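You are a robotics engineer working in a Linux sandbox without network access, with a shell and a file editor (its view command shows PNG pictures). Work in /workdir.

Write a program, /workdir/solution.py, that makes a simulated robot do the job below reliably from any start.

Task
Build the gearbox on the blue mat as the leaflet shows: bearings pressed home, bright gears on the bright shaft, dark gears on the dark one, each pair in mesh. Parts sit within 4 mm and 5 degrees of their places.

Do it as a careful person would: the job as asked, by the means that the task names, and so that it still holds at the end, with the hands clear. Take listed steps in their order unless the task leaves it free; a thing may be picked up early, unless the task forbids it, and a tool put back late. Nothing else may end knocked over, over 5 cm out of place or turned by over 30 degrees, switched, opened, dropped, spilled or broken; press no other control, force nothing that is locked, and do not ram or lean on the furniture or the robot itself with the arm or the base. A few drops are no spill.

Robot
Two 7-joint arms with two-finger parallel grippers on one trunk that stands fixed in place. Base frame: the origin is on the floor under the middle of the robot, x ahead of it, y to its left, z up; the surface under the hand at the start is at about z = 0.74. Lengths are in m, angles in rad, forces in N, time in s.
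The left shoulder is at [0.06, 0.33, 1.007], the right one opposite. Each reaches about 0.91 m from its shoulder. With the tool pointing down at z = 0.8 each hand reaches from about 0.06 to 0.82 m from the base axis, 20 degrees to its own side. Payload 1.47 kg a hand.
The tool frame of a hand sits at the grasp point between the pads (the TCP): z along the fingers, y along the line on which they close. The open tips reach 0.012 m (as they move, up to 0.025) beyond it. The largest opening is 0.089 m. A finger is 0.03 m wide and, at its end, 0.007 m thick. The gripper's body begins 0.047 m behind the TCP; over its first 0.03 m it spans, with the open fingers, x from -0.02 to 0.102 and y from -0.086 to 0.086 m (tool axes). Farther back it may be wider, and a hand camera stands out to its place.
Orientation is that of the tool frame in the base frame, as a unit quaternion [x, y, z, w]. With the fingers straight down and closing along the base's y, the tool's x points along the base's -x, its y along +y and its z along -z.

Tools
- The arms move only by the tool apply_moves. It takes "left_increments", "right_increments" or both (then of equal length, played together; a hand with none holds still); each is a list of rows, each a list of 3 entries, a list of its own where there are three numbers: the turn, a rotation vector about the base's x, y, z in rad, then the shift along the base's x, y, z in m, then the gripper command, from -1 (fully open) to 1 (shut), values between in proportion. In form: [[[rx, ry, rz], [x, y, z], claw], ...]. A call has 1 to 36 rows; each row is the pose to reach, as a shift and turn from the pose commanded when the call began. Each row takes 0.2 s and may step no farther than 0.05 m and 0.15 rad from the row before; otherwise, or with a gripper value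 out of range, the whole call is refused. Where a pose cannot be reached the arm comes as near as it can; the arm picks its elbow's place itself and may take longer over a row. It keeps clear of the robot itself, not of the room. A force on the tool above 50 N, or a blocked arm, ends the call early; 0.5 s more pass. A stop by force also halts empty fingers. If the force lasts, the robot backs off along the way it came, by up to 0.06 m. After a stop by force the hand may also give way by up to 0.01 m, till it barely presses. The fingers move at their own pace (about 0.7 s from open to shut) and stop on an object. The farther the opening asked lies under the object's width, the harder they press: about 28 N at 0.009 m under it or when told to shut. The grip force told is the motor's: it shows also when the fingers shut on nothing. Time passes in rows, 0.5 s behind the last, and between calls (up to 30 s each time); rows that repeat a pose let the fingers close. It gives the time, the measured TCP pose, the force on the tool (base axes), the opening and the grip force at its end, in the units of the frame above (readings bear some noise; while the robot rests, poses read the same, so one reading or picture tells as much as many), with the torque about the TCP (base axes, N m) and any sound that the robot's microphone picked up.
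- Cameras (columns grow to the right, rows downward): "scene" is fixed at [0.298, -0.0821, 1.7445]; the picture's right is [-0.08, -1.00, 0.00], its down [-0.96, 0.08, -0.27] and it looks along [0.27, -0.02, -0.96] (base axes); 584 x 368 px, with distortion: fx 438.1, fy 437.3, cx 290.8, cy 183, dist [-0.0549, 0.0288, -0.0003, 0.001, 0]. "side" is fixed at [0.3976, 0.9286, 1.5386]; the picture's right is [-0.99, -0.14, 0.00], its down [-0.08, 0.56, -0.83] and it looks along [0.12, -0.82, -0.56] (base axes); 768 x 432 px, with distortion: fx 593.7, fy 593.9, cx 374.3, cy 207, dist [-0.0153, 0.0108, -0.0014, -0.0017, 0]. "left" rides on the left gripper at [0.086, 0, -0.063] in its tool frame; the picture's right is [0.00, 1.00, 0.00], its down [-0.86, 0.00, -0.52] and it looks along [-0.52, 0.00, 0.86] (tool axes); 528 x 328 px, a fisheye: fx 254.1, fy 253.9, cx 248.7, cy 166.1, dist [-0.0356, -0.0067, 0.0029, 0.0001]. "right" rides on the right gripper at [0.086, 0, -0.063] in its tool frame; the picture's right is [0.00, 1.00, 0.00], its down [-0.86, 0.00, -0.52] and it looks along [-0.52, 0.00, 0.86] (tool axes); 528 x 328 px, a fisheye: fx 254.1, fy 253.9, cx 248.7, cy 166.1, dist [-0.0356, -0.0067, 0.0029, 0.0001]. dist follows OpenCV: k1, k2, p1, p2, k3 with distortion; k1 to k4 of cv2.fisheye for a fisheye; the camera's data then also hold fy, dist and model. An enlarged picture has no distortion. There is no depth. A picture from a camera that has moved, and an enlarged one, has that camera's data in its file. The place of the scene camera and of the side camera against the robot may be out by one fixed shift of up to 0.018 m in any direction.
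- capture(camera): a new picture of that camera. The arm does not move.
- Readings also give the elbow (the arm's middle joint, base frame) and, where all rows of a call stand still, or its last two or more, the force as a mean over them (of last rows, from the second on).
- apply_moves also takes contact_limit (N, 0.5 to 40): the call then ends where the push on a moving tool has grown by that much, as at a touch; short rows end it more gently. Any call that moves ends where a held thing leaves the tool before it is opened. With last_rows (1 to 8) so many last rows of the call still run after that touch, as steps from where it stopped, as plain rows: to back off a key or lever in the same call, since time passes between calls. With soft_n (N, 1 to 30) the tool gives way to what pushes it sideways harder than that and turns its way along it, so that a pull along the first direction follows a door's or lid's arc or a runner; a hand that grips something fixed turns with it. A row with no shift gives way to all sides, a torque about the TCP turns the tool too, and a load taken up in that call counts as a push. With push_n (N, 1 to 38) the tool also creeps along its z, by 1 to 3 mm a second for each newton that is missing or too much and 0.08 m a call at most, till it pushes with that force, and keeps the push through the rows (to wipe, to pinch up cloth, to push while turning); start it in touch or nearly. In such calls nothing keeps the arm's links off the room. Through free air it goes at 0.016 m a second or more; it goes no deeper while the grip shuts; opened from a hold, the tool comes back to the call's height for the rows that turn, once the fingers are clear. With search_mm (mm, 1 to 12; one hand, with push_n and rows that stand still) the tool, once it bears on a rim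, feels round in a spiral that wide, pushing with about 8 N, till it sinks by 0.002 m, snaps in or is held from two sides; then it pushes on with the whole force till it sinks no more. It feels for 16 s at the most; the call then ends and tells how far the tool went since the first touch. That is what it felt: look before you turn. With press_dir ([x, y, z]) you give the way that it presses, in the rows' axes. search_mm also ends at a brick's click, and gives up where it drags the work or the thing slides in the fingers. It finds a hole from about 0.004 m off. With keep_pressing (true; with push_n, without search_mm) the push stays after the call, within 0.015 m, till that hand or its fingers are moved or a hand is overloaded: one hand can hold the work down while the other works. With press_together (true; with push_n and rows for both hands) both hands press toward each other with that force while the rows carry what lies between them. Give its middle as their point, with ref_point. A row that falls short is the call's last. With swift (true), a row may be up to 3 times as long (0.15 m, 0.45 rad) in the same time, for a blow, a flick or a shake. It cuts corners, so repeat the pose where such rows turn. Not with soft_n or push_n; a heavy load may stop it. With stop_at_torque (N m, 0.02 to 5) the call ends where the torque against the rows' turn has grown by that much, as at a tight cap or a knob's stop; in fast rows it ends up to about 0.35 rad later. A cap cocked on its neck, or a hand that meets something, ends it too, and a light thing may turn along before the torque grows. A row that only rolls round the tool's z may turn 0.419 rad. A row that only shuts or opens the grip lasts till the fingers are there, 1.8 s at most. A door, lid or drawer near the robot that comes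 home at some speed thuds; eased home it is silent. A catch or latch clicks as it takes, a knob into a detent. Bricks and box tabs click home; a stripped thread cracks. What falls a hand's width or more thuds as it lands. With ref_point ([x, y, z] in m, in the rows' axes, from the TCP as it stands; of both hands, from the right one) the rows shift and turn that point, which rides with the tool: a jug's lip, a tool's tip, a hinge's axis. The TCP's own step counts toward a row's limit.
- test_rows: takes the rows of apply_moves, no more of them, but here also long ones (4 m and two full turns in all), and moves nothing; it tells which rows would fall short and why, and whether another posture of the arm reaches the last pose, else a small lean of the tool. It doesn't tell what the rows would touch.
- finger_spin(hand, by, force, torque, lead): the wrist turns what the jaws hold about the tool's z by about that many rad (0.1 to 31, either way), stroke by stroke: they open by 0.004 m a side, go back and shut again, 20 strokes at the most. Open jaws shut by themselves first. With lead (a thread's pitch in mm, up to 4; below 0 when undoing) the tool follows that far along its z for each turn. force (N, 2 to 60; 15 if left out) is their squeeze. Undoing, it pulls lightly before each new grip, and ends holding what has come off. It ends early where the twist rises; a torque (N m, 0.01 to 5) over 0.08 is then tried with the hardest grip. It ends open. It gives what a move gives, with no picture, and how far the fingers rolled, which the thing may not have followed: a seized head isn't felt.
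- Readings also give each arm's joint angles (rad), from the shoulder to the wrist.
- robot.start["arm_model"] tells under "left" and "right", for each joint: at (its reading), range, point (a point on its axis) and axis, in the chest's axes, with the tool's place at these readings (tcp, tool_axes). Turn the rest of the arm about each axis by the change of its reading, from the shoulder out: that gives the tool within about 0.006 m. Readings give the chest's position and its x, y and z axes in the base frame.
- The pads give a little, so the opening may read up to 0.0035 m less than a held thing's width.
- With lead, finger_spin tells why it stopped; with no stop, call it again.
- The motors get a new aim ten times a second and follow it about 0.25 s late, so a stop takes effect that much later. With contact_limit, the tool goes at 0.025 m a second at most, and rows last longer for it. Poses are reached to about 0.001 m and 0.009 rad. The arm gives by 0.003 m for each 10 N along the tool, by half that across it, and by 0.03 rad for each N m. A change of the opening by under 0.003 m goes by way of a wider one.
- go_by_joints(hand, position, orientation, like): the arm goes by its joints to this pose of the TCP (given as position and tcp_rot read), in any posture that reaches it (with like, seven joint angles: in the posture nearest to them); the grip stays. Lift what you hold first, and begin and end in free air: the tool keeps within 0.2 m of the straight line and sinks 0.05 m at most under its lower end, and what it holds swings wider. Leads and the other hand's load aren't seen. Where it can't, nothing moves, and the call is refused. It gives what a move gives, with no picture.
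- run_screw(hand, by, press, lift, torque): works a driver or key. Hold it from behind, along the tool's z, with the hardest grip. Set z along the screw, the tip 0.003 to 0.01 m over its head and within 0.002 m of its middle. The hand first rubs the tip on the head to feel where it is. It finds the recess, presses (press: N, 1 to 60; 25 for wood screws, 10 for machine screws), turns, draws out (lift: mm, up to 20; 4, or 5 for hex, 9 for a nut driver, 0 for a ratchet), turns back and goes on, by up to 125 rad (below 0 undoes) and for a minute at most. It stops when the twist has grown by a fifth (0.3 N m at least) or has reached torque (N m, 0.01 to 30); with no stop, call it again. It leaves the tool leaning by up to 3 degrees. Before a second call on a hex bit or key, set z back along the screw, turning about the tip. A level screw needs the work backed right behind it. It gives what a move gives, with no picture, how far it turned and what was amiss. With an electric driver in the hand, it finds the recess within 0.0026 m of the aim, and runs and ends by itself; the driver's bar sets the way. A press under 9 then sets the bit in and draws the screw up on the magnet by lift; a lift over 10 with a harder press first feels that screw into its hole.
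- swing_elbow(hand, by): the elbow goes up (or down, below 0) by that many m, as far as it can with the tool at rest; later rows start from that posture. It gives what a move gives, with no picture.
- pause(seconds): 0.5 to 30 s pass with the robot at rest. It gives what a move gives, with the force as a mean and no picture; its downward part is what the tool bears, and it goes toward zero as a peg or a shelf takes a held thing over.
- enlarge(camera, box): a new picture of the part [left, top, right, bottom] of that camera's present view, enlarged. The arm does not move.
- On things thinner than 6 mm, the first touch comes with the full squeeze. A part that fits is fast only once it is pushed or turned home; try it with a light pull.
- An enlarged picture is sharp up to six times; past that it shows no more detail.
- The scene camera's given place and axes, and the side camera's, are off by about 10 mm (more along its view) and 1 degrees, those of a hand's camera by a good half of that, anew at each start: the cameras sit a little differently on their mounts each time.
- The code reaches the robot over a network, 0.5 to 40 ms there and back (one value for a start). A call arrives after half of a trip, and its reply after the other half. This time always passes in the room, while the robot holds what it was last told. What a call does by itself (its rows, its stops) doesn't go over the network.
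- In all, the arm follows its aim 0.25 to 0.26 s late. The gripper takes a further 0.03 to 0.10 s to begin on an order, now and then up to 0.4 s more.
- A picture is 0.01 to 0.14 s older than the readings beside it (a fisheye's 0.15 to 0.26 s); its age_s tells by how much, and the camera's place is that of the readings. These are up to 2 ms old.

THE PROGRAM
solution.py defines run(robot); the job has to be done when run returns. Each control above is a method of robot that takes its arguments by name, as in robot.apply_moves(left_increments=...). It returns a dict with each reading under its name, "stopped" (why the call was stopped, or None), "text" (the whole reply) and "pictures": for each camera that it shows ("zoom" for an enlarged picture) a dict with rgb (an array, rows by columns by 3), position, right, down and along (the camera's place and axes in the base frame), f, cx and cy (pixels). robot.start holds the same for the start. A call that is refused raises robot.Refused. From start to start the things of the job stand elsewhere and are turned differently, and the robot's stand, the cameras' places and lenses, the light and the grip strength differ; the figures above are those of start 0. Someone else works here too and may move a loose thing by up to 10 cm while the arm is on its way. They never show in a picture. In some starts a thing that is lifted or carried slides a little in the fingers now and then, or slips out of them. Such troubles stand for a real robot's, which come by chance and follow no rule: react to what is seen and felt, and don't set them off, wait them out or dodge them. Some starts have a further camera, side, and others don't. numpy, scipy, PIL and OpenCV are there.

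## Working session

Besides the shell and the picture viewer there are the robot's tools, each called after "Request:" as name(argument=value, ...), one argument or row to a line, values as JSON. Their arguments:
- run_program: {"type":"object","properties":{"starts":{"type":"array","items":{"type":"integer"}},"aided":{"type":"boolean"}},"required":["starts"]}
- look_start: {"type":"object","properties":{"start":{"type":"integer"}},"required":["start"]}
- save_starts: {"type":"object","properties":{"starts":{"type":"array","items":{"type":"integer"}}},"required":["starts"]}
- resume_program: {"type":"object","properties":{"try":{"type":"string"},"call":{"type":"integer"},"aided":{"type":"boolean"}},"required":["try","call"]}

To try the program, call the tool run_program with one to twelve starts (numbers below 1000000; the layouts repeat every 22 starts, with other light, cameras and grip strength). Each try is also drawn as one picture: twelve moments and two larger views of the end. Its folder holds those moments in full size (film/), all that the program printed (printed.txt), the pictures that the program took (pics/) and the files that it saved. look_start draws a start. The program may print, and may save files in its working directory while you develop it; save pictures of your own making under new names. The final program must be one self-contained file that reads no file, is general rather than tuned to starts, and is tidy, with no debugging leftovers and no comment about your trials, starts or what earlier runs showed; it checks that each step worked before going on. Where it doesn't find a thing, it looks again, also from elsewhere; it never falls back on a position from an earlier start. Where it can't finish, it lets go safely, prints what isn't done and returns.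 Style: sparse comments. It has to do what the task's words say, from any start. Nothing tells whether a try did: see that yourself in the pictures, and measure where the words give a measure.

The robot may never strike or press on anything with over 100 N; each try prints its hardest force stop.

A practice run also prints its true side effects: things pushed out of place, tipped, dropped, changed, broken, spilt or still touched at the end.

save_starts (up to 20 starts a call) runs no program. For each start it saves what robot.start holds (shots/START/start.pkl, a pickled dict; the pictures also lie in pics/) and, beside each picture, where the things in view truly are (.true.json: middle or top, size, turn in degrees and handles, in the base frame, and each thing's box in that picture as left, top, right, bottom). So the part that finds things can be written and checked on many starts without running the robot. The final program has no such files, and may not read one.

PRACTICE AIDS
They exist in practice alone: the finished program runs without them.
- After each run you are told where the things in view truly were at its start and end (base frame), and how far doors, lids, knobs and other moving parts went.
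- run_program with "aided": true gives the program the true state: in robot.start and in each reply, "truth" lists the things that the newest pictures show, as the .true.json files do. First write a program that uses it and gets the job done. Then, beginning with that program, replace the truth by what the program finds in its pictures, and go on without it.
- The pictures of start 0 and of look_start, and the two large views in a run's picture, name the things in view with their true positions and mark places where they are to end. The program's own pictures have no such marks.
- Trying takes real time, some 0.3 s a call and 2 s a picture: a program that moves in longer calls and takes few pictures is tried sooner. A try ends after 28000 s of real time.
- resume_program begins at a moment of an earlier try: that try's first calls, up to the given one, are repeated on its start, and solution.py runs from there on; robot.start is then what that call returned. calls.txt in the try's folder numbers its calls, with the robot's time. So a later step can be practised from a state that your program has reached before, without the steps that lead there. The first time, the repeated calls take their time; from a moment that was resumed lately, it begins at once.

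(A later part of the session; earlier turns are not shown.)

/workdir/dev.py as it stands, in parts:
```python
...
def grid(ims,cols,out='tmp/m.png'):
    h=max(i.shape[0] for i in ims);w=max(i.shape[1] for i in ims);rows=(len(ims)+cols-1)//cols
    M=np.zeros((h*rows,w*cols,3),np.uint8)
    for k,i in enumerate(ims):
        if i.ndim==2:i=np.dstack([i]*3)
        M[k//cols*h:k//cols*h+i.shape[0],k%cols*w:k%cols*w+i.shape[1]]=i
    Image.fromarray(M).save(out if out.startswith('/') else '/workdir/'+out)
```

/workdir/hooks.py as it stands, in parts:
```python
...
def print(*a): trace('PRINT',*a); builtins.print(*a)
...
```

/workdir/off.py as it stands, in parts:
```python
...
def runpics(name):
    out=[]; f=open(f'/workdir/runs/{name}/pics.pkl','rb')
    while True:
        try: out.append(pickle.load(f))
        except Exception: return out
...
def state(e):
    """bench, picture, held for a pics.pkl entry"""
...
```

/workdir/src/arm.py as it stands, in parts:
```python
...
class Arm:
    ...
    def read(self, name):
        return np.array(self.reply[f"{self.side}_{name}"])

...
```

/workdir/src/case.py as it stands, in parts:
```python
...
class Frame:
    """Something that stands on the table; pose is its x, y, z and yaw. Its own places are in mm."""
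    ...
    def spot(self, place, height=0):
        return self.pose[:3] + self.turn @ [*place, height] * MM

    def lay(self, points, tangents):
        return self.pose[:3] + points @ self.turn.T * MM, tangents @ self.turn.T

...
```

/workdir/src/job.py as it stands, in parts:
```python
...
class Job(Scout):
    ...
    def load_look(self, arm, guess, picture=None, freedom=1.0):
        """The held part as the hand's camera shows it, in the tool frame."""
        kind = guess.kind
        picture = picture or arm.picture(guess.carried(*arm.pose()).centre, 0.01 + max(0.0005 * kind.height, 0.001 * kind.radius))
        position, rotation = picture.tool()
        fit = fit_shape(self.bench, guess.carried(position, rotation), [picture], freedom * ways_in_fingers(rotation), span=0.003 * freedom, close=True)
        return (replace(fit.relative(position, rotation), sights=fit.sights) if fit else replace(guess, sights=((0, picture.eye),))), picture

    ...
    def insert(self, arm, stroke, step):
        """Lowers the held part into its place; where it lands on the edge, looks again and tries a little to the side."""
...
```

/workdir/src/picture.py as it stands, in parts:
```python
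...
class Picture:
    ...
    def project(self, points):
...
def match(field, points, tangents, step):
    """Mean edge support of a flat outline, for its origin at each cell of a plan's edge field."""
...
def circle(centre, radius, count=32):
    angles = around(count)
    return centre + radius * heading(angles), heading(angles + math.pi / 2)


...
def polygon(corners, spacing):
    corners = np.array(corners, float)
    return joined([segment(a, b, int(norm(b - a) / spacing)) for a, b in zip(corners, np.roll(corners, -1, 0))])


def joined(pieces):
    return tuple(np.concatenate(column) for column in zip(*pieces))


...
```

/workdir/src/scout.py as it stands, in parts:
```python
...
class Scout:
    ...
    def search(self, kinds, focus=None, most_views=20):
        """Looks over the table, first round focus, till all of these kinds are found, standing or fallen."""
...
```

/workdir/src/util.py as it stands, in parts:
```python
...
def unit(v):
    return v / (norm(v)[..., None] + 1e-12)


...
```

View /workdir/tmp/m.png

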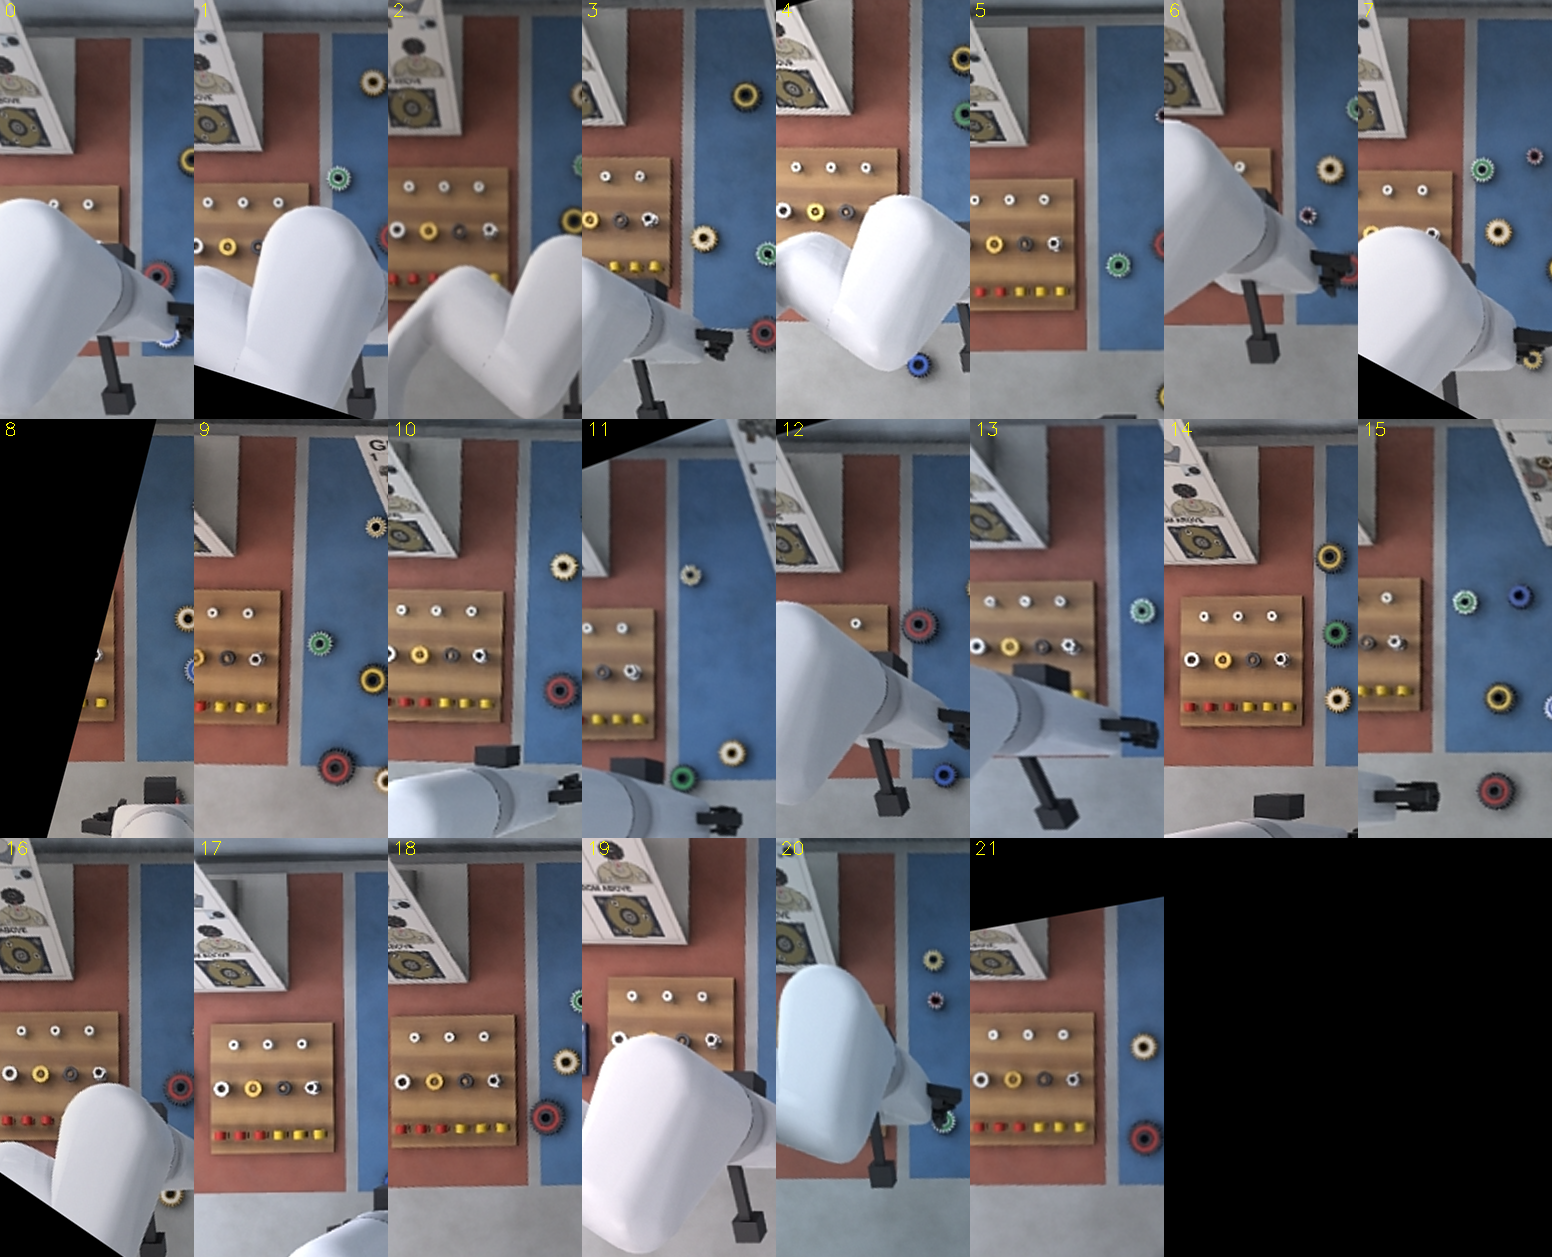

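```bash
cd /workdir && cat > tmp/q.py <<'E'
import sys,time; sys.path.insert(0,'/workdir')
from off import *
ims=[]
boxes=[((-205,20),(403,700),20),((-205,20),(425,700),60),((50,260),(470,700),280)]
for run in ('026_start14','026_start3','026_start7'):
  E=runpics(run); c=[]
  for i,e in enumerate(E):
    if e['frames'][1] is None or i<8: continue
    m=Frame(e['frames'][1]); t=m.spot((-90,440),20); d=t-e['position']; 
    if unit(d)@e['along']>0.85 and e['f']<520: c.append((unit(d)[2],i))
  for _,i in sorted(c)[::-1][:2]:
    B,p,h=state(E[i]); k=760/p.rgb.shape[1]; im=cv2.resize(p.rgb,None,fx=k,fy=k,interpolation=cv2.INTER_CUBIC)
    for (xs,ys,z),col in zip(boxes,((255,0,255),(0,255,255),(255,255,0))):
        pts=joined([polygon([(xs[0],ys[0],zz),(xs[1],ys[0],zz),(xs[1],ys[1],zz),(xs[0],ys[1],zz)],2) for zz in (0,z)])
        for q in (p.project(B.mat.lay(*pts)[0])+.5)*k:
            if 0<q[0]<im.shape[1]-1 and 0<q[1]<im.shape[0]-1: cv2.circle(im,(int(q[0]),int(q[1])),1,col,-1)
    cv2.putText(im,f'{run} {i+1}',(4,16),0,0.6,(255,255,0)); ims.append(cv2.resize(im,None,fx=.7,fy=.7,interpolation=cv2.INTER_AREA))
grid(ims,3)
E
timeout 300 python tmp/q.py
```

```text
(no output)
```

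View /workdir/tmp/m.png

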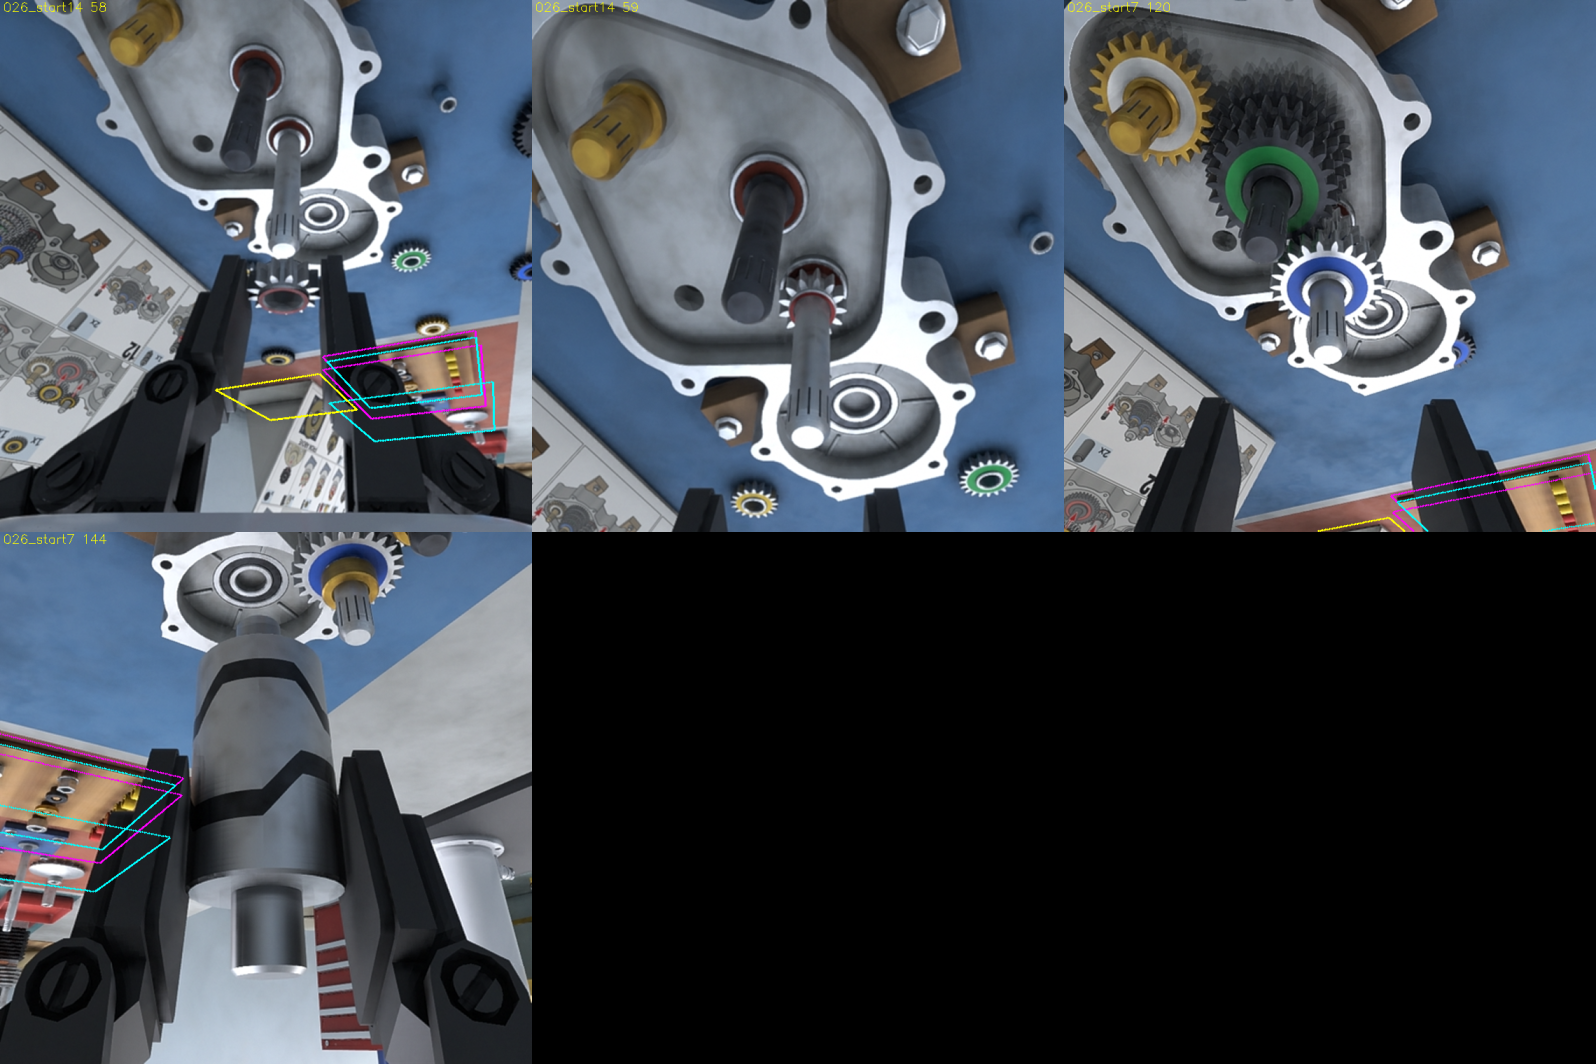

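```bash
cd /workdir && cat > tmp/sum.py <<'E'
import sys,re,glob
for d in sorted(sum([glob.glob(f'/workdir/runs/{a}*') for a in sys.argv[1:]],[])):
    L=open(d+'/log.txt').read().splitlines(); print('==',d.split('/')[-1],L[-1][:70]); step='survey'; ev=[]; out=[]
    def flush():
        global ev
        n=ev.count('L'); e=[x for x in ev if x!='L']
        if n>1: e.append(f'lowered x{n}')
        if e: out.append(f"{step}: "+', '.join(f"{x}"+(f" x{e.count(x)}" if e.count(x)>1 else '') for x in dict.fromkeys(e)))
        ev=[]
    for l in L:
        m=re.match(r'(\d+)s #(\d+) p(\d+) +(.*)',l)
        if not m: continue
        p,t=m[3],m[4]; w=t.split()
        if w[0]=='STEP': flush(); step=f"[p{p}] "+t[5:].replace('bright','b').replace('dark','d').replace(' gear','')
        elif w[0]=='lowered': ev.append('L')
        elif w[0]=='PRINT': ev.append('"'+t[6:].split(': ')[-1][:45]+'"') if 'is built' not in t else 0
        elif w[0]=='EXC': ev.append(t[-300:])
        elif w[0] in('examined','combed','twisted','replanned','slipped','short','refused','search','nudge','nudged'): ev.append(w[0])
        elif w[0]=='pressed' and 'bearing' not in step: ev.append('pressed')
        elif w[0]=='>' and 'heard' in t and not ('snap' in t and 'bearing' in step): ev.append(t[t.index('heard'):][:30].strip("']"))
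        elif w[0]=='truth': 
            v=[float(x) for x in re.search(r'\[(.*)\]',t)[1].split()]
            if max(map(abs,v))>3: ev.append('TRUTH off')
        elif w[0]=='hover':
            s=re.search(r's(\d\.\d+)x\d+ \[(.*)\]',t)
            if not s or float(s[1])<0.42 or max(abs(float(x)) for x in s[2].split())>1.6: ev.append(f'hover p{p} '+(f'{s[1]} {s[2].split()[:2]}' if s else 'None'))
        elif w[0]=='held' and float(re.search(r'look (\S+)',t)[1])<0.4: ev.append(f'look p{p} '+re.search(r'look (\S+)',t)[1])
        elif w[0]=='above':
            s=re.search(r's(\d\.\d+)x\d+ \[(.*)\]',t)
            if not s or float(s[1])<0.42 or ('bearing' not in step and abs(float(s[2].split()[2]))>1.6): ev.append(f'above p{p} '+(f'{s[1]} {s[2].split()[2]}' if s else 'None'))
        elif w[0]=='plan' and len(w)>3:
            c=re.search(r'(left|right) c(\S+)',t)
            if c and (c[1]=='left' or float(c[2])>2.2): ev.append(c[1]+' c'+c[2])
    flush(); print('  '+'\n  '.join(o for o in out if not re.fullmatch(r'.*: left c\S+',o)))
E
python tmp/sum.py 026 | cut -c1-230
```

```text
== 026_start0 968s #490 p181 END real 1663.53 cpu 360.00 MB 382
  survey: search x8
  [p33] b shaft 0: lowered x2
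  [p39] d shaft 0: hover p41 0.67 ['-0.12', '2.49'], TRUTH off x6, lowered x4
  [p49] spindle 0: lowered x2
  [p75] b yellow 0: replanned, above p82 0.58 1.69
  [p110] d blue 0: look p113 0.00, replanned
  [p141] dowel 0: "there is no room to take hold of it."
  [p142] dowel 1: examined, "there is no room to take hold of it."
  [p146] dowel 2: "there is no room to take hold of it."
  [p146] dowel 3: "there is no room to take hold of it."
  [p146] dowel 4: search x16, combed x2, examined, "there is no room to take hold of it."
  [p162] dowel 5: "there is no room to take hold of it."
  [p162] dowel 6: "there is no room to take hold of it."
  [p162] dowel 7: "there is no room to take hold of it."
  [p162] dowel 8: search x14, combed x10, examined x3, "there is no room to take hold of it."
  [p181] dowel 9: "there is no room to take hold of it.", "dowel."
== 026_start14 1212s #484 p194 END real 2220.63 cpu 626.67 MB 395
  survey: search x6
  [p16] bearing 0: lowered x2
  [p34] b shaft 0: lowered x2
  [p40] d shaft 0: lowered x2
  [p52] b red 0: look p55 0.34, replanned, above p59 0.41 0.26
  [p59] d red 0: twisted, lowered x2
  [p65] kick pinion 0: replanned
  [p77] d yellow 0: "there is no room to take hold of it."
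  [p78] d yellow 1: examined, "there is no room to take hold of it."
  [p82] d yellow 2: "there is no room to take hold of it."
  [p82] d yellow 3: "there is no room to take hold of it."
  [p82] d yellow 4: search x20, combed x13, examined, "it was not found."
  [p97] d yellow 5: search x20, combed x15, "it was not found."
  [p112] d yellow 6: search x20, combed x17, examined, "it was not found."
  [p132] d yellow 7: search x20, combed x11, examined x4, "it was not found."
  [p155] d yellow 8: search x22, combed x13, examined x3, "it was not found."
  [p180] d yellow 9: search x20, combed x14, "it was not found.", "dark yellow gear, bright green gear, dark gre"
== 026_start2 746s #475 p169 END real 1310.29 cpu 110.56 MB 393
  survey: search x12, combed x2, examined
  [p30] bearing 0: lowered x2
  [p40] b shaft 0: slipped
  [p48] d shaft 0: lowered x2
  [p54] spindle 0: lowered x3
  [p78] kick pinion 1: above p84 0.73 6.54, pressed
  [p86] b yellow 0: "the held thing left the tool; the commanded p"
  [p89] b yellow 1: search
  [p96] d yellow 0: twisted, lowered x2
  [p102] b green 0: right c2.5, above p108 0.77 -2.13
  [p115] b blue 0: replanned
  [p139] shift drum 0: lowered x2
  [p147] dowel 0: lowered x2
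  [p155] dowel 0: replanned, lowered x5
== 026_start3 923s #630 p240 END real 1659.73 cpu 116.86 MB 257
  survey: search x12
  [p17] bearing 0: replanned
  [p26] bearing 0: lowered x2
  [p48] spindle 0: lowered x2
  [p56] b red 0: right c2.5
  [p68] kick pinion 0: left c3.8, replanned
  [p84] d yellow 0: left c5.5, replanned
  [p112] d blue 0: look p115 0.00, replanned
  [p119] collar 0: TRUTH off, replanned
  [p131] shift drum 0: lowered x5
  [p143] dowel 0: lowered x6
  [p159] dowel 0: TRUTH off x6, "it would not go in.", replanned, lowered x35
  [p234] dowel 1: TRUTH off, replanned
== 026_start7 801s #504 p171 END real 1326.60 cpu 117.27 MB 266
  survey: search x10
  [p19] bearing 0: replanned
  [p27] bearing 0: short
  [p35] b shaft 0: replanned, lowered x4
  [p44] d shaft 0: lowered x3
  [p52] spindle 0: replanned
  [p68] d red 0: replanned
  [p74] kick pinion 0: left c3.3, hover p76 0.69 ['1.9', '0.6']
  [p78] kick pinion 1: short
  [p100] b green 1: heard: pop, heard: snap, pressed x2
  [p114] b blue 0: refused x2
  [p126] collar 0: replanned
  [p138] shift drum 0: look p141 0.39, refused, slipped, replanned, TRUTH off x2, lowered x2
  [p147] dowel 0: lowered x2
  [p155] dowel 0: short, lowered x6
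== 026_start9 838s #460 p162 END real 1495.85 cpu 223.12 MB 405
  survey: search x13, combed x9, examined
  [p22] bearing 0: "the held thing left the tool; the commanded p"
  [p25] bearing 1: search
  [p42] b shaft 0: replanned, lowered x3
  [p57] spindle 0: lowered x2
  [p83] b yellow 0: left c4.9, replanned
  [p99] b green 0: right c3.1, refused x2
  [p117] d blue 0: slipped
  [p125] collar 0: replanned x2
  [p138] shift drum 0: examined, lowered x2
  [p148] dowel 0: lowered x2
```

```bash
cd /workdir && ls && wc -l src/*.py && cat src/arm.py src/plan.py
```

```text
build.py
c1.py
dev.py
hooks.py
mock.py
off.py
old
pics
runs
shots
solution.py
src
start0
tmp
   249 src/arm.py
   125 src/bench.py
   141 src/case.py
    15 src/head.py
   329 src/job.py
    99 src/kin.py
   172 src/parts.py
   174 src/picture.py
   186 src/plan.py
   214 src/scout.py
   362 src/sight.py
    44 src/util.py
  2110 total
FULL_OPENING = 0.0888


def tip_length(opening):
    return np.interp(opening, [0, 0.015, 0.03, 0.045, 0.06, 0.075, 0.0888],
                     [0.0244, 0.0252, 0.0251, 0.0236, 0.0212, 0.0173, 0.0123])


@functools.lru_cache(maxsize=256)
def hand_balls(opening):
    """The hand as balls (x, y, z, radius) in the tool frame."""
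    gap, tip = opening / 2 / MM, tip_length(opening) / MM
    knuckle = np.interp(2 * gap, [0, 22, 45, 89], [52, 62, 71, 86])
    balls = []
    for y in (gap + 0.5, gap + 7):
        balls += [(x, y, tip, 0) for x in np.linspace(-13, 13, 7)]
        balls += [(x, y, tip - up, 0) for x in (-15, 15) for up in (2, 8, 16, 28, 40)]
    balls += [(x, gap + 12, tip - up, 0) for x in (-10, -3.5, 3.5, 10) for up in (8, 22)]
    balls += [(x, gap + 8 + s * (knuckle - gap - 18), -18 - s * 34, 10) for x in (-4, 4) for s in (0, 0.35, 0.7, 1)]
    balls += [(x, y, -53, 6) for x in (-15, -5, 5, 15) for y in (5, 15, 25, 36, 47)]
    balls += [(0, y, z, r) for y in (10, 32) for z, r in ((-78, 27), (-105, 31), (-132, 36))]
    balls += [(x, -y, z, r) for x, y, z, r in balls]
    balls += [(-38, 0, -92, 23), (-38, 0, -112, 23), (90, 0, -68, 20), (72, 0, -82, 11), (54, 0, -96, 11)]
    return np.array(balls) * MM


def placed(balls, positions, rotations):
    return positions[..., None, :] + balls[:, :3] @ np.swapaxes(rotations, -1, -2)


class Arm:
    """Moves one arm by dead reckoning from the commanded pose, and takes its pictures."""

    def __init__(self, robot, side, bench):
        start = robot.start
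        self.robot, self.side, self.bench = robot, side, bench
        self.kinematics = Kinematics(start["arm_model"][side], np.array(start["chest position"]), np.array(start["chest axes"]))
        self.camera = Camera()
        self.lens = start["pictures"][side]
        self.reply, self.heard = start, ""
        self.opening = FULL_OPENING
        self.held = self.held_look = None
        self.width = 0.0
        self.other = None
        self.calibrated = self.parked = False
        self.bias, self.skew = np.zeros(3), np.eye(3)
        self.moved_at = self.hover_height = 0.0
        self.adopt_reading()

    def read(self, name):
        return np.array(self.reply[f"{self.side}_{name}"])

    def pose(self):
        """The commanded pose, corrected by the last picture's own pose."""
        return self.position + self.bias, self.skew @ self.rotation

    def load(self):
        return self.held.carried(*self.pose())

    def pinches(self):
        return self.read("grip_width") > self.opening + 0.002

    def adopt_reading(self):
        self.position, self.rotation = self.read("position"), Rotation.from_quat(self.read("tcp_rot")).as_matrix()

    def call(self, control, **arguments):
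        reply = control(**arguments)
        self.heard += " ".join(line for line in reply["text"].splitlines() if line.startswith("heard"))
        return reply

    def act(self, control, **arguments):
        self.reply = self.call(control, **arguments)
        self.moved_at, self.parked = time.process_time(), False
        if self.reply["stopped"]:
            self.adopt_reading()
        return self.reply["stopped"]

    def send(self, poses, **options):
        claw = float(np.clip(1 - 2 * self.opening / FULL_OPENING, -1, 1))
        rows = [[list(map(float, turn)), list(map(float, shift)), claw] for turn, shift in poses]
        self.position, self.rotation = self.position + poses[-1][1], turn_of(poses[-1][0]) @ self.rotation
        return self.act(self.robot.apply_moves, **{f"{self.side}_increments": rows}, **options)

    def slide(self, *legs, **options):
        """Runs along legs, each a shift or a (shift, row length); gives why it was stopped, if so."""
        stops = [np.zeros(3)]
        for leg in legs:
            shift, step = leg if isinstance(leg, tuple) else (leg, 0.03)
            stops += list(np.linspace(stops[-1], stops[-1] + shift, max(1, math.ceil(norm(shift) / step)) + 1)[1:])
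        return self.send([(np.zeros(3), stop) for stop in stops[1:]], **options)

    def make_good(self):
        """Goes on by what the tool has fallen short, as it does at a long reach."""
        short = self.pose()[0] - self.read("position")
        if 0.003 < norm(short) < 0.01:
            trace("short", short * 1e3, self.read("joint angles"))
            self.bias = self.bias - short
            self.slide(short, contact_limit=6)

    def back_to_hover(self, *first_legs):
        rise = self.hover_height - self.position[2] - sum(leg[0][2] for leg in first_legs)
        return self.slide(*first_legs, rise * UP) if rise > 0.002 else None

    def set_opening(self, opening):
        if abs(opening - self.opening) > 1e-4:
            self.opening = opening
            self.slide(np.zeros(3))

    def balls(self):
        hand = hand_balls(round(max(self.opening, float(self.read("grip_width"))), 3))
        return hand if self.held is None else np.concatenate([hand, self.held.balls()])

    def body(self, joints, hand):
        positions, rotations, links = self.kinematics.forward(joints)
        return np.concatenate([links, placed(hand, positions, rotations)], 1), np.concatenate([LINK_RADII, hand[:, 3]])

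    def strain(self, joints):
        """A cost for links that come near to something and for a stretched elbow; endless where they touch."""
        clearance = (self.bench.gap(self.kinematics.forward(joints)[2]) - LINK_RADII).min(1)
        return np.where(clearance > 0.012, 25 * np.maximum(0.04 - clearance, 0) + 6 * np.maximum(0.95 - joints[:, 3], 0), np.inf)

    def postures(self, position, rotation, near=None, pull=0.15):
        """Joint angles for a pose that keep the links clear, the plainest first, and their costs."""
        joints, swings = self.kinematics.postures(position, rotation)
        if not len(joints):
            return joints, swings
        cost = abs(swings) + 0.3 * abs(joints[:, 2]) + np.maximum(abs(joints[:, 0]) - 1.7, 0) + self.strain(joints)
        if near is not None:
            cost = cost + pull * abs(joints - near).sum(1)
        order = np.argsort(cost)[:np.isfinite(cost).sum()]
        return joints[order], cost[order]

    def stroke(self, position, rotation, rise):
        """A posture at rise above a pose from which the tool can go straight down to it, and its cost."""
        high, costs = (values[:10] for values in self.postures(position + rise * UP, rotation))
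        if not len(high):
            return None, math.inf
        low = self.kinematics.slid(high, -rise * UP)
        sound = self.kinematics.allows(low) & (abs(low - high).max(1) < 0.15 + 4 * rise)
        costs = np.where(sound, costs + np.maximum(self.strain(low) - self.strain(high), 0), np.inf)
        return high[costs.argmin()], costs.min()

    def path_is_clear(self, begin, end, hand, other):
        share = np.linspace(0, 1, 12 + int(abs(end - begin).max() * 16))[:, None]
        joints = begin + share * (end - begin)
        path = self.kinematics.forward(joints)[0]
        if norm(path - path[0] - share * (path[-1] - path[0])).max() > 0.16 or path[:, 2].min() < path[[0, -1], 2].min() - 0.03:
            return False
        centres, radii = self.body(joints, hand)
        gaps = self.bench.gap(centres) - radii
        large = radii > 0.009
        apart = (norm(centres[:, large, None] - other[0]) - other[1]).min(2) - radii[large]
        return all((gap.min(0) > np.minimum(margin, np.minimum(gap[0], gap[-1]) - 0.003)).all()
                   for gap, margin in ((gaps, 0.012), (apart, 0.05))) and apart[-1].min() > 0.02 and gaps[-1].min() > 0

    def route(self, position, rotation, like=None):
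        """Postures to pass through on the way to a pose, or None."""
        here, hand = self.read("joint angles"), self.balls()
        centres, radii = self.other.body(self.other.read("joint angles")[None], self.other.balls())
        other = centres[0, radii > 0.009], radii[radii > 0.009]
        goals = (self.postures(position, rotation, here) if like is None else self.postures(position, rotation, like, 3))[0][:3]
        for goal in goals[:2]:
            if self.path_is_clear(here, goal, hand, other):
                return [goal]
        shoulder = self.kinematics.points[0]
        detours = (0, 0.06), (0.05, 0.08), (0.03, 0.15), (0.15, 0.1), (0.25, 0.15)
        for shares, (pull, rise), goal in itertools.product(([0.5], [0], [1], [0, 1], [0, 0.5, 1]), detours, goals[:2]):
            route = [here]
            for share in shares:
                joints = here + share * (goal - here)
                via, turned = (value[0] for value in self.kinematics.forward(joints[None])[:2])
                inward = at_height(shoulder, via[2]) - via + [0, 0.3 if self.side == "right" else 0, 0]
                route += list(self.postures(via + pull * unit(inward) + rise * UP, turned, joints, 1)[0][:1])
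            route.append(goal)
            if len(route) > 2 and all(self.path_is_clear(a, b, hand, other) for a, b in zip(route, route[1:])):
                return route[1:]
        return None

    def go(self, joints, pose=None, halvings=3):
        position, rotation = pose or (value[0] for value in self.kinematics.forward(joints[None])[:2])
        try:
            stopped = self.act(self.robot.go_by_joints, hand=self.side, position=position.tolist(),
                               orientation=Rotation.from_matrix(rotation).as_quat().tolist(), like=joints.tolist())
        except self.robot.Refused as refusal:
            trace("refused", halvings, self.read("joint angles"), joints, refusal)
            if not halvings:
                raise Trouble(f"the {self.side} arm found no way") from refusal
            self.go((self.read("joint angles") + joints) / 2, None, halvings - 1)
            self.go(joints, (position, rotation), halvings - 1)
            return
        if stopped:
            raise Trouble(f"the {self.side} arm was stopped on its way: {stopped}")
        self.position, self.rotation = position, rotation

    def follow(self, route, position, rotation):
        self.hover_height = 0.0
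        for joints in route[:-1]:
            self.go(joints)
        self.go(route[-1], (position, rotation))

    def travel(self, position, rotation, like=None):
        route = self.route(position, rotation, like)
        if route is None:
            raise Trouble(f"no clear way for the {self.side} arm")
        self.follow(route, position, rotation)

    def hover(self, stroke):
        self.travel(stroke.position + stroke.rise * UP, stroke.rotation, stroke.joints)
        self.hover_height = self.position[2]

    def picture(self, target=None, radius=None):
        """The whole view, or the part of it within radius of target, enlarged."""
        time.sleep(max(0.0, 0.3 - (time.process_time() - self.moved_at)))
        self.moved_at = -math.inf
        if target is None:
            data = self.call(self.robot.capture, camera=self.side)["pictures"][self.side]
        else:
            right, down, along = CAMERA_AXES @ self.rotation.T
            lens = Picture(dict(self.lens, position=self.position + self.rotation @ CAMERA_PLACE, right=right, down=down, along=along), self.camera)
            half = np.clip(lens.focus[0] * math.atan(radius / norm(target - lens.eye)), 24, lens.size.min() / 2)
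            middle = np.clip(lens.project(target), half, lens.size - half)
            box = np.round([*(middle - half), *(middle + half)]).tolist()
            data = self.call(self.robot.enlarge, camera=self.side, box=box)["pictures"]["zoom"]
        picture = Picture(data, self.camera, float(self.read("grip_width")))
        position, rotation = picture.tool()
        self.bias, self.skew = position - self.position, rotation @ self.rotation.T
        return picture

    def view(self, target, radius, distance, unlike=(), without=None, pitches=(0.0, -0.25, 0.25, 0.5)):
        """Takes the camera to a clear sight of target, away from the eyes in unlike; None if it can't."""
        hand, yaws = self.balls(), around(16) + 0.2
        rotations = np.concatenate([hand_rotation(yaws, pitch) for pitch in pitches])
        rays = rotations @ [-0.276, 0, 0.961]
        eyes = target - distance * rays
        positions = eyes - rotations @ CAMERA_PLACE
        costs = 3 * (1 + rays[:, 2]) + norm(positions - self.position) + 0.1 * norm(rotations[..., 0] - self.rotation[:, 0])
        costs += sum(1.5 * np.exp(-(norm(unit(target - other) - rays) / 0.4) ** 2) for other in unlike)
        costs += 3 * self.bench.hidden(target + 0.007 * heading(around(4))[:, None], eyes, without).mean(0)
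        clear = (self.bench.gap(placed(hand, positions, rotations)) - hand[:, 3]).min(1) > 0.02
        options = []
        for index in np.argsort(costs):
            if clear[index] and len(options) < 8:
                options += [(costs[index] + 0.5 * cost, index) for cost in self.postures(positions[index], rotations[index])[1][:1]]
        for _, index in sorted(options)[:4]:
            route = self.route(positions[index], rotations[index])
            if route:
                self.follow(route, positions[index], rotations[index])
                return self.picture(target, radius)
        return None
YAWS = around(48)
RELEASE = 0.0045
MOST_LEAN = 1.15


@dataclass
class Stroke:
    """A pose that the tool goes straight down to from rise above it, where the arm has these joints."""
    cost: float
    position: np.ndarray
    rotation: np.ndarray
    joints: np.ndarray
    rise: float
    opening: float
    held: Part
    target: Part
    drop: float = 0.0


@dataclass
class Plan:
    cost: float
    arm: Arm
    part: Part
    width: float
    pick: Stroke
    way_out: np.ndarray
    place: Stroke


def pitch_of(held):
    return math.atan2(-held.axis[0], -held.axis[2])


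def in_hand(kind, pitch, pad, height, depth=0.0):
    """The part in the tool frame, with a point of the pads at that height (mm) and depth past its axis."""
    axis, past = np.array([-math.sin(pitch), 0, -math.cos(pitch)]), np.sign(pitch) * np.array([-math.cos(pitch), 0, math.sin(pitch)])
    return Part(kind, pad - (height * axis + depth * past) * MM, axis)


def end_holds(kind):
    """Holds from the top end: their cost, width and the part in the tool frame."""
    for (rank, (radius, bite)), pitch, shift in itertools.product(enumerate(kind.holds), (0, 0.12, 0.25, 0.4, 0.55, 0.7), (0, 4, -4, 8, -8)):
        for sign in (1, -1) if pitch else (1,):
            pad = np.array([sign * shift * MM, 0, tip_length(2 * radius * MM)])
            yield 0.3 * rank + 0.006 * shift ** 2 + 3 * max(pitch - 0.3, 0) * (not kind.slender), 2 * radius * MM, in_hand(kind, sign * pitch, pad, bite)


def side_holds(kind):
    """Holds from the side with a corner of the pads, for a part that lies; best where they grip a long line near its middle."""
    radius = kind.holds[0][0]
    _, low, top = min(kind.cylinders(), key=lambda cylinder: abs(cylinder[0] - radius))
    depths = (0.55 * radius, 0.8 * radius) if kind.slender else (3, 6)
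    for pitch, depth, corner in itertools.product((0.55, 0.7, 0.85, 1.0, 1.2, 1.57), depths, np.arange(top + 9, low, -6 if kind.long else -3)):
        first, last = max(corner - min(depth * math.tan(pitch), 28), low), min(corner + depth / math.tan(pitch), top)
        if last - first < 6 or (radius < kind.radius - 1 and corner - 28 * math.sin(pitch) < low + 2):
            continue
        cost = 0.4 + 0.1 * max(12 - last + first, 0) + 0.3 * max(abs(first + last - kind.height) / 2 - 4, 0) / (last - first)
        for sign in (1, -1):
            pad = np.array([-sign * 0.014, 0, tip_length(2 * radius * MM)])
            yield cost + 0.5 * (sign < 0), 2 * radius * MM, in_hand(kind, sign * pitch, pad, corner, depth)


def grips(part):
    """Ways to take a part, the best first: cost, width, opening, the part in the tool frame and the part the same way up."""
    holds = list(end_holds(part.kind)) + ([] if part.axis[2] > 0.95 else list(side_holds(part.kind)))
    ends = [part] if part.kind.long or part.upright else [part, part.flipped()]
    return sorted(((cost + 0.5 * fine ** 2, width, width + margin, held, end) for cost, width, held in holds for end in ends
                   for fine, margin in enumerate((0.01, 0.0055, 0.0035))), key=lambda grip: grip[0])


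def hand_rotations(axis, pitch, most_roll):
    """The rotations of a hand at that pitch to an axis, as far as it points down and closes nearly level."""
    rotations = frame_of(axis) @ hand_rotation(YAWS + math.atan2(axis[1], axis[0]), pitch)
    return rotations[(abs(rotations[:, 2, 1]) <= most_roll) & (rotations[:, 2, 2] < -math.cos(MOST_LEAN))]


def awkwardness(rotations):
    return 0.8 * np.arccos(np.minimum(-rotations[:, 2, 2], 1)) + 3 * abs(rotations[:, 2, 1])


def clearances(bench, positions, rotations, hand, offsets, without=None):
    """For each pose and each offset from it: the least gap between the hand and anything else."""
    centres = placed(hand, positions, rotations)[:, None] + offsets[:, None]
    return (bench.gap(centres, without) - hand[:, 3] - 0.002 * (hand[:, 3] > 0)).min(-1)


def tightness(gaps):
    return 2.5 * np.clip(1 - gaps / 0.005, 0, 1) ** 2


def needed_rise(bench, part, hand, position, rotation):
    """How far the hand has to rise to clear the part, and to bring the part clear of the case."""
    heights, tips = part.skin()[:, 2], placed(hand[:7], position, rotation)[:, 2].min()
    return max(0.05, heights.max() + 0.018 - tips, bench.skyline(part.centre) + 0.026 - heights.min())


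def best_stroke(arm, costs, positions, rotations, hand, targets, limit):
    """The cheapest of these poses that the arm can work at: its cost, index, posture and rise; or None."""
    best = None
    for index in np.argsort(costs):
        if costs[index] >= limit:
            break
        rise = needed_rise(arm.bench, targets[index], hand, positions[index], rotations[index])
        joints, cost = arm.stroke(positions[index], rotations[index], rise)
        if costs[index] + 0.6 * cost < limit:
            limit = costs[index] + 0.6 * cost
            best = limit, index, joints, rise
    return best


def plan_place(arm, held, width, targets, most_drop, limit=12.0, near=None):
    """How to lower a held part to one of the targets (cost, part); it may have to be let go up to most_drop above."""
    poses = [(cost, target, rotation) for cost, target in targets if cost < limit for rotation in hand_rotations(target.axis, pitch_of(held), 0.01)]
    if not poses:
        return None
    costs, targets, rotations = zip(*poses)
    rotations = np.array(rotations)
    positions = np.array([target.foot for target in targets]) - rotations @ held.foot
    hand = np.concatenate([hand_balls(width + RELEASE), hand_balls(width)[:42]])
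    heights = np.array([0, 1.5, 3, 4.5, 6, 7.5, 9, 11, 14, 20, 30, 45, 65, 90]) * MM
    gaps = np.minimum.accumulate(clearances(arm.bench, positions, rotations, hand, heights[:, None] * UP)[:, ::-1], 1)[:, ::-1]
    options = np.where((gaps[:, :7] > 0.0006) & (heights[:7] <= most_drop), heights[:7] * 120 + 0.5 * tightness(gaps[:, 3:10]), np.inf)
    costs = costs + options.min(1) + awkwardness(rotations)
    if near is not None:
        costs += 0.08 * norm(rotations[..., 0] - near[:, 0])
    best = best_stroke(arm, costs, positions, rotations, hand, targets, limit)
    if best is None:
        return None
    cost, index, joints, rise = best
    return Stroke(cost, positions[index], rotations[index], joints, rise, width + RELEASE, held, targets[index], heights[options[index].argmin()])


def way_out(bench, part):
    """The sideways shift that frees a part from under an overhang before it is lifted."""
    if part.upright and (part.kind.long or bench.in_case(part.centre)):
        return np.zeros(3)
    skin = part.skin() + 0.002 * UP
    shifts = np.concatenate([np.zeros((1, 3))] + [length * heading(around(12)) for length in (0.003, 0.007, 0.012, 0.02)])

    def worst_gap(offsets):
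        return min(bench.solid_gap(skin + offsets[:, None], part).min(), 0.0015)

    start = worst_gap(np.zeros((1, 3)))
    merits = [worst_gap(shift + np.arange(0, 0.04, 0.004)[:, None] * UP) + min(worst_gap(shift[None] / 2) - start, 0) for shift in shifts]
    return shifts[np.argmax(merits - 0.1 * norm(shifts))]


def plan_move(arm, part, targets, most_drop, limit, failed=()):
    """The best way for an arm to take a part and bring it to one of the targets, unlike the failed rotations; or None."""
    bench, best, places = arm.bench, None, {}
    out = way_out(bench, part)
    path = np.array([0, 0.005, 0.018, 0.032, 0.05])[:, None] * UP
    path = np.concatenate([path, path[1:] + out]) if out.any() else path
    for base, width, opening, held, end in grips(part):
        if base >= limit:
            break
        rotations = hand_rotations(end.axis, pitch_of(held), 0.4)
        positions = end.foot - rotations @ held.foot
        hand = np.concatenate([hand_balls(opening), hand_balls(width)[:42]])
        costs = base + awkwardness(rotations)
        fit = (costs < limit) & arm.kinematics.in_reach(positions, rotations)
        fit &= placed(hand[:7], positions, rotations)[..., 2].min(1, initial=np.inf) > bench.case.pose[2] + 0.0007
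        if not fit.any() or places.get(held, True) is None or (held.gap(hand[:, :3]) - hand[:, 3]).min() < -0.0005:
            continue
        positions, rotations, costs = positions[fit], rotations[fit], costs[fit]
        gaps = clearances(bench, positions, rotations, hand, path, part)
        costs = np.where(gaps.min(1) > 0.0007, costs + tightness(gaps[:, 1:].min(1)), np.inf)
        if costs.min() >= limit:
            continue
        eyes = positions + 0.05 * UP + rotations @ CAMERA_PLACE
        costs += 0.8 * bench.hidden(end.ring(*part.kind.marks[0], 6)[0][:, None], eyes, part).mean(0)
        costs += 0.05 * norm(rotations[..., 0] - arm.rotation[:, 0])
        costs += sum(1.5 * np.exp(-((rotations - other) ** 2).sum((1, 2)) / 0.3) for other in failed)
        pick = best_stroke(arm, costs, positions, rotations, hand, [part] * len(costs), limit)
        if pick is None:
            continue
        cost, index, joints, rise = pick
        if held not in places:
            places[held] = plan_place(arm, held, width, targets, most_drop, limit - base, rotations[index])
        place = places[held]
        if place and cost + place.cost < limit:
            pick = Stroke(cost, positions[index], rotations[index], joints, rise, opening, held, end)
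            best = Plan(cost + place.cost, arm, part, width, pick, out, place)
            limit = best.cost - 0.25
    return best
```

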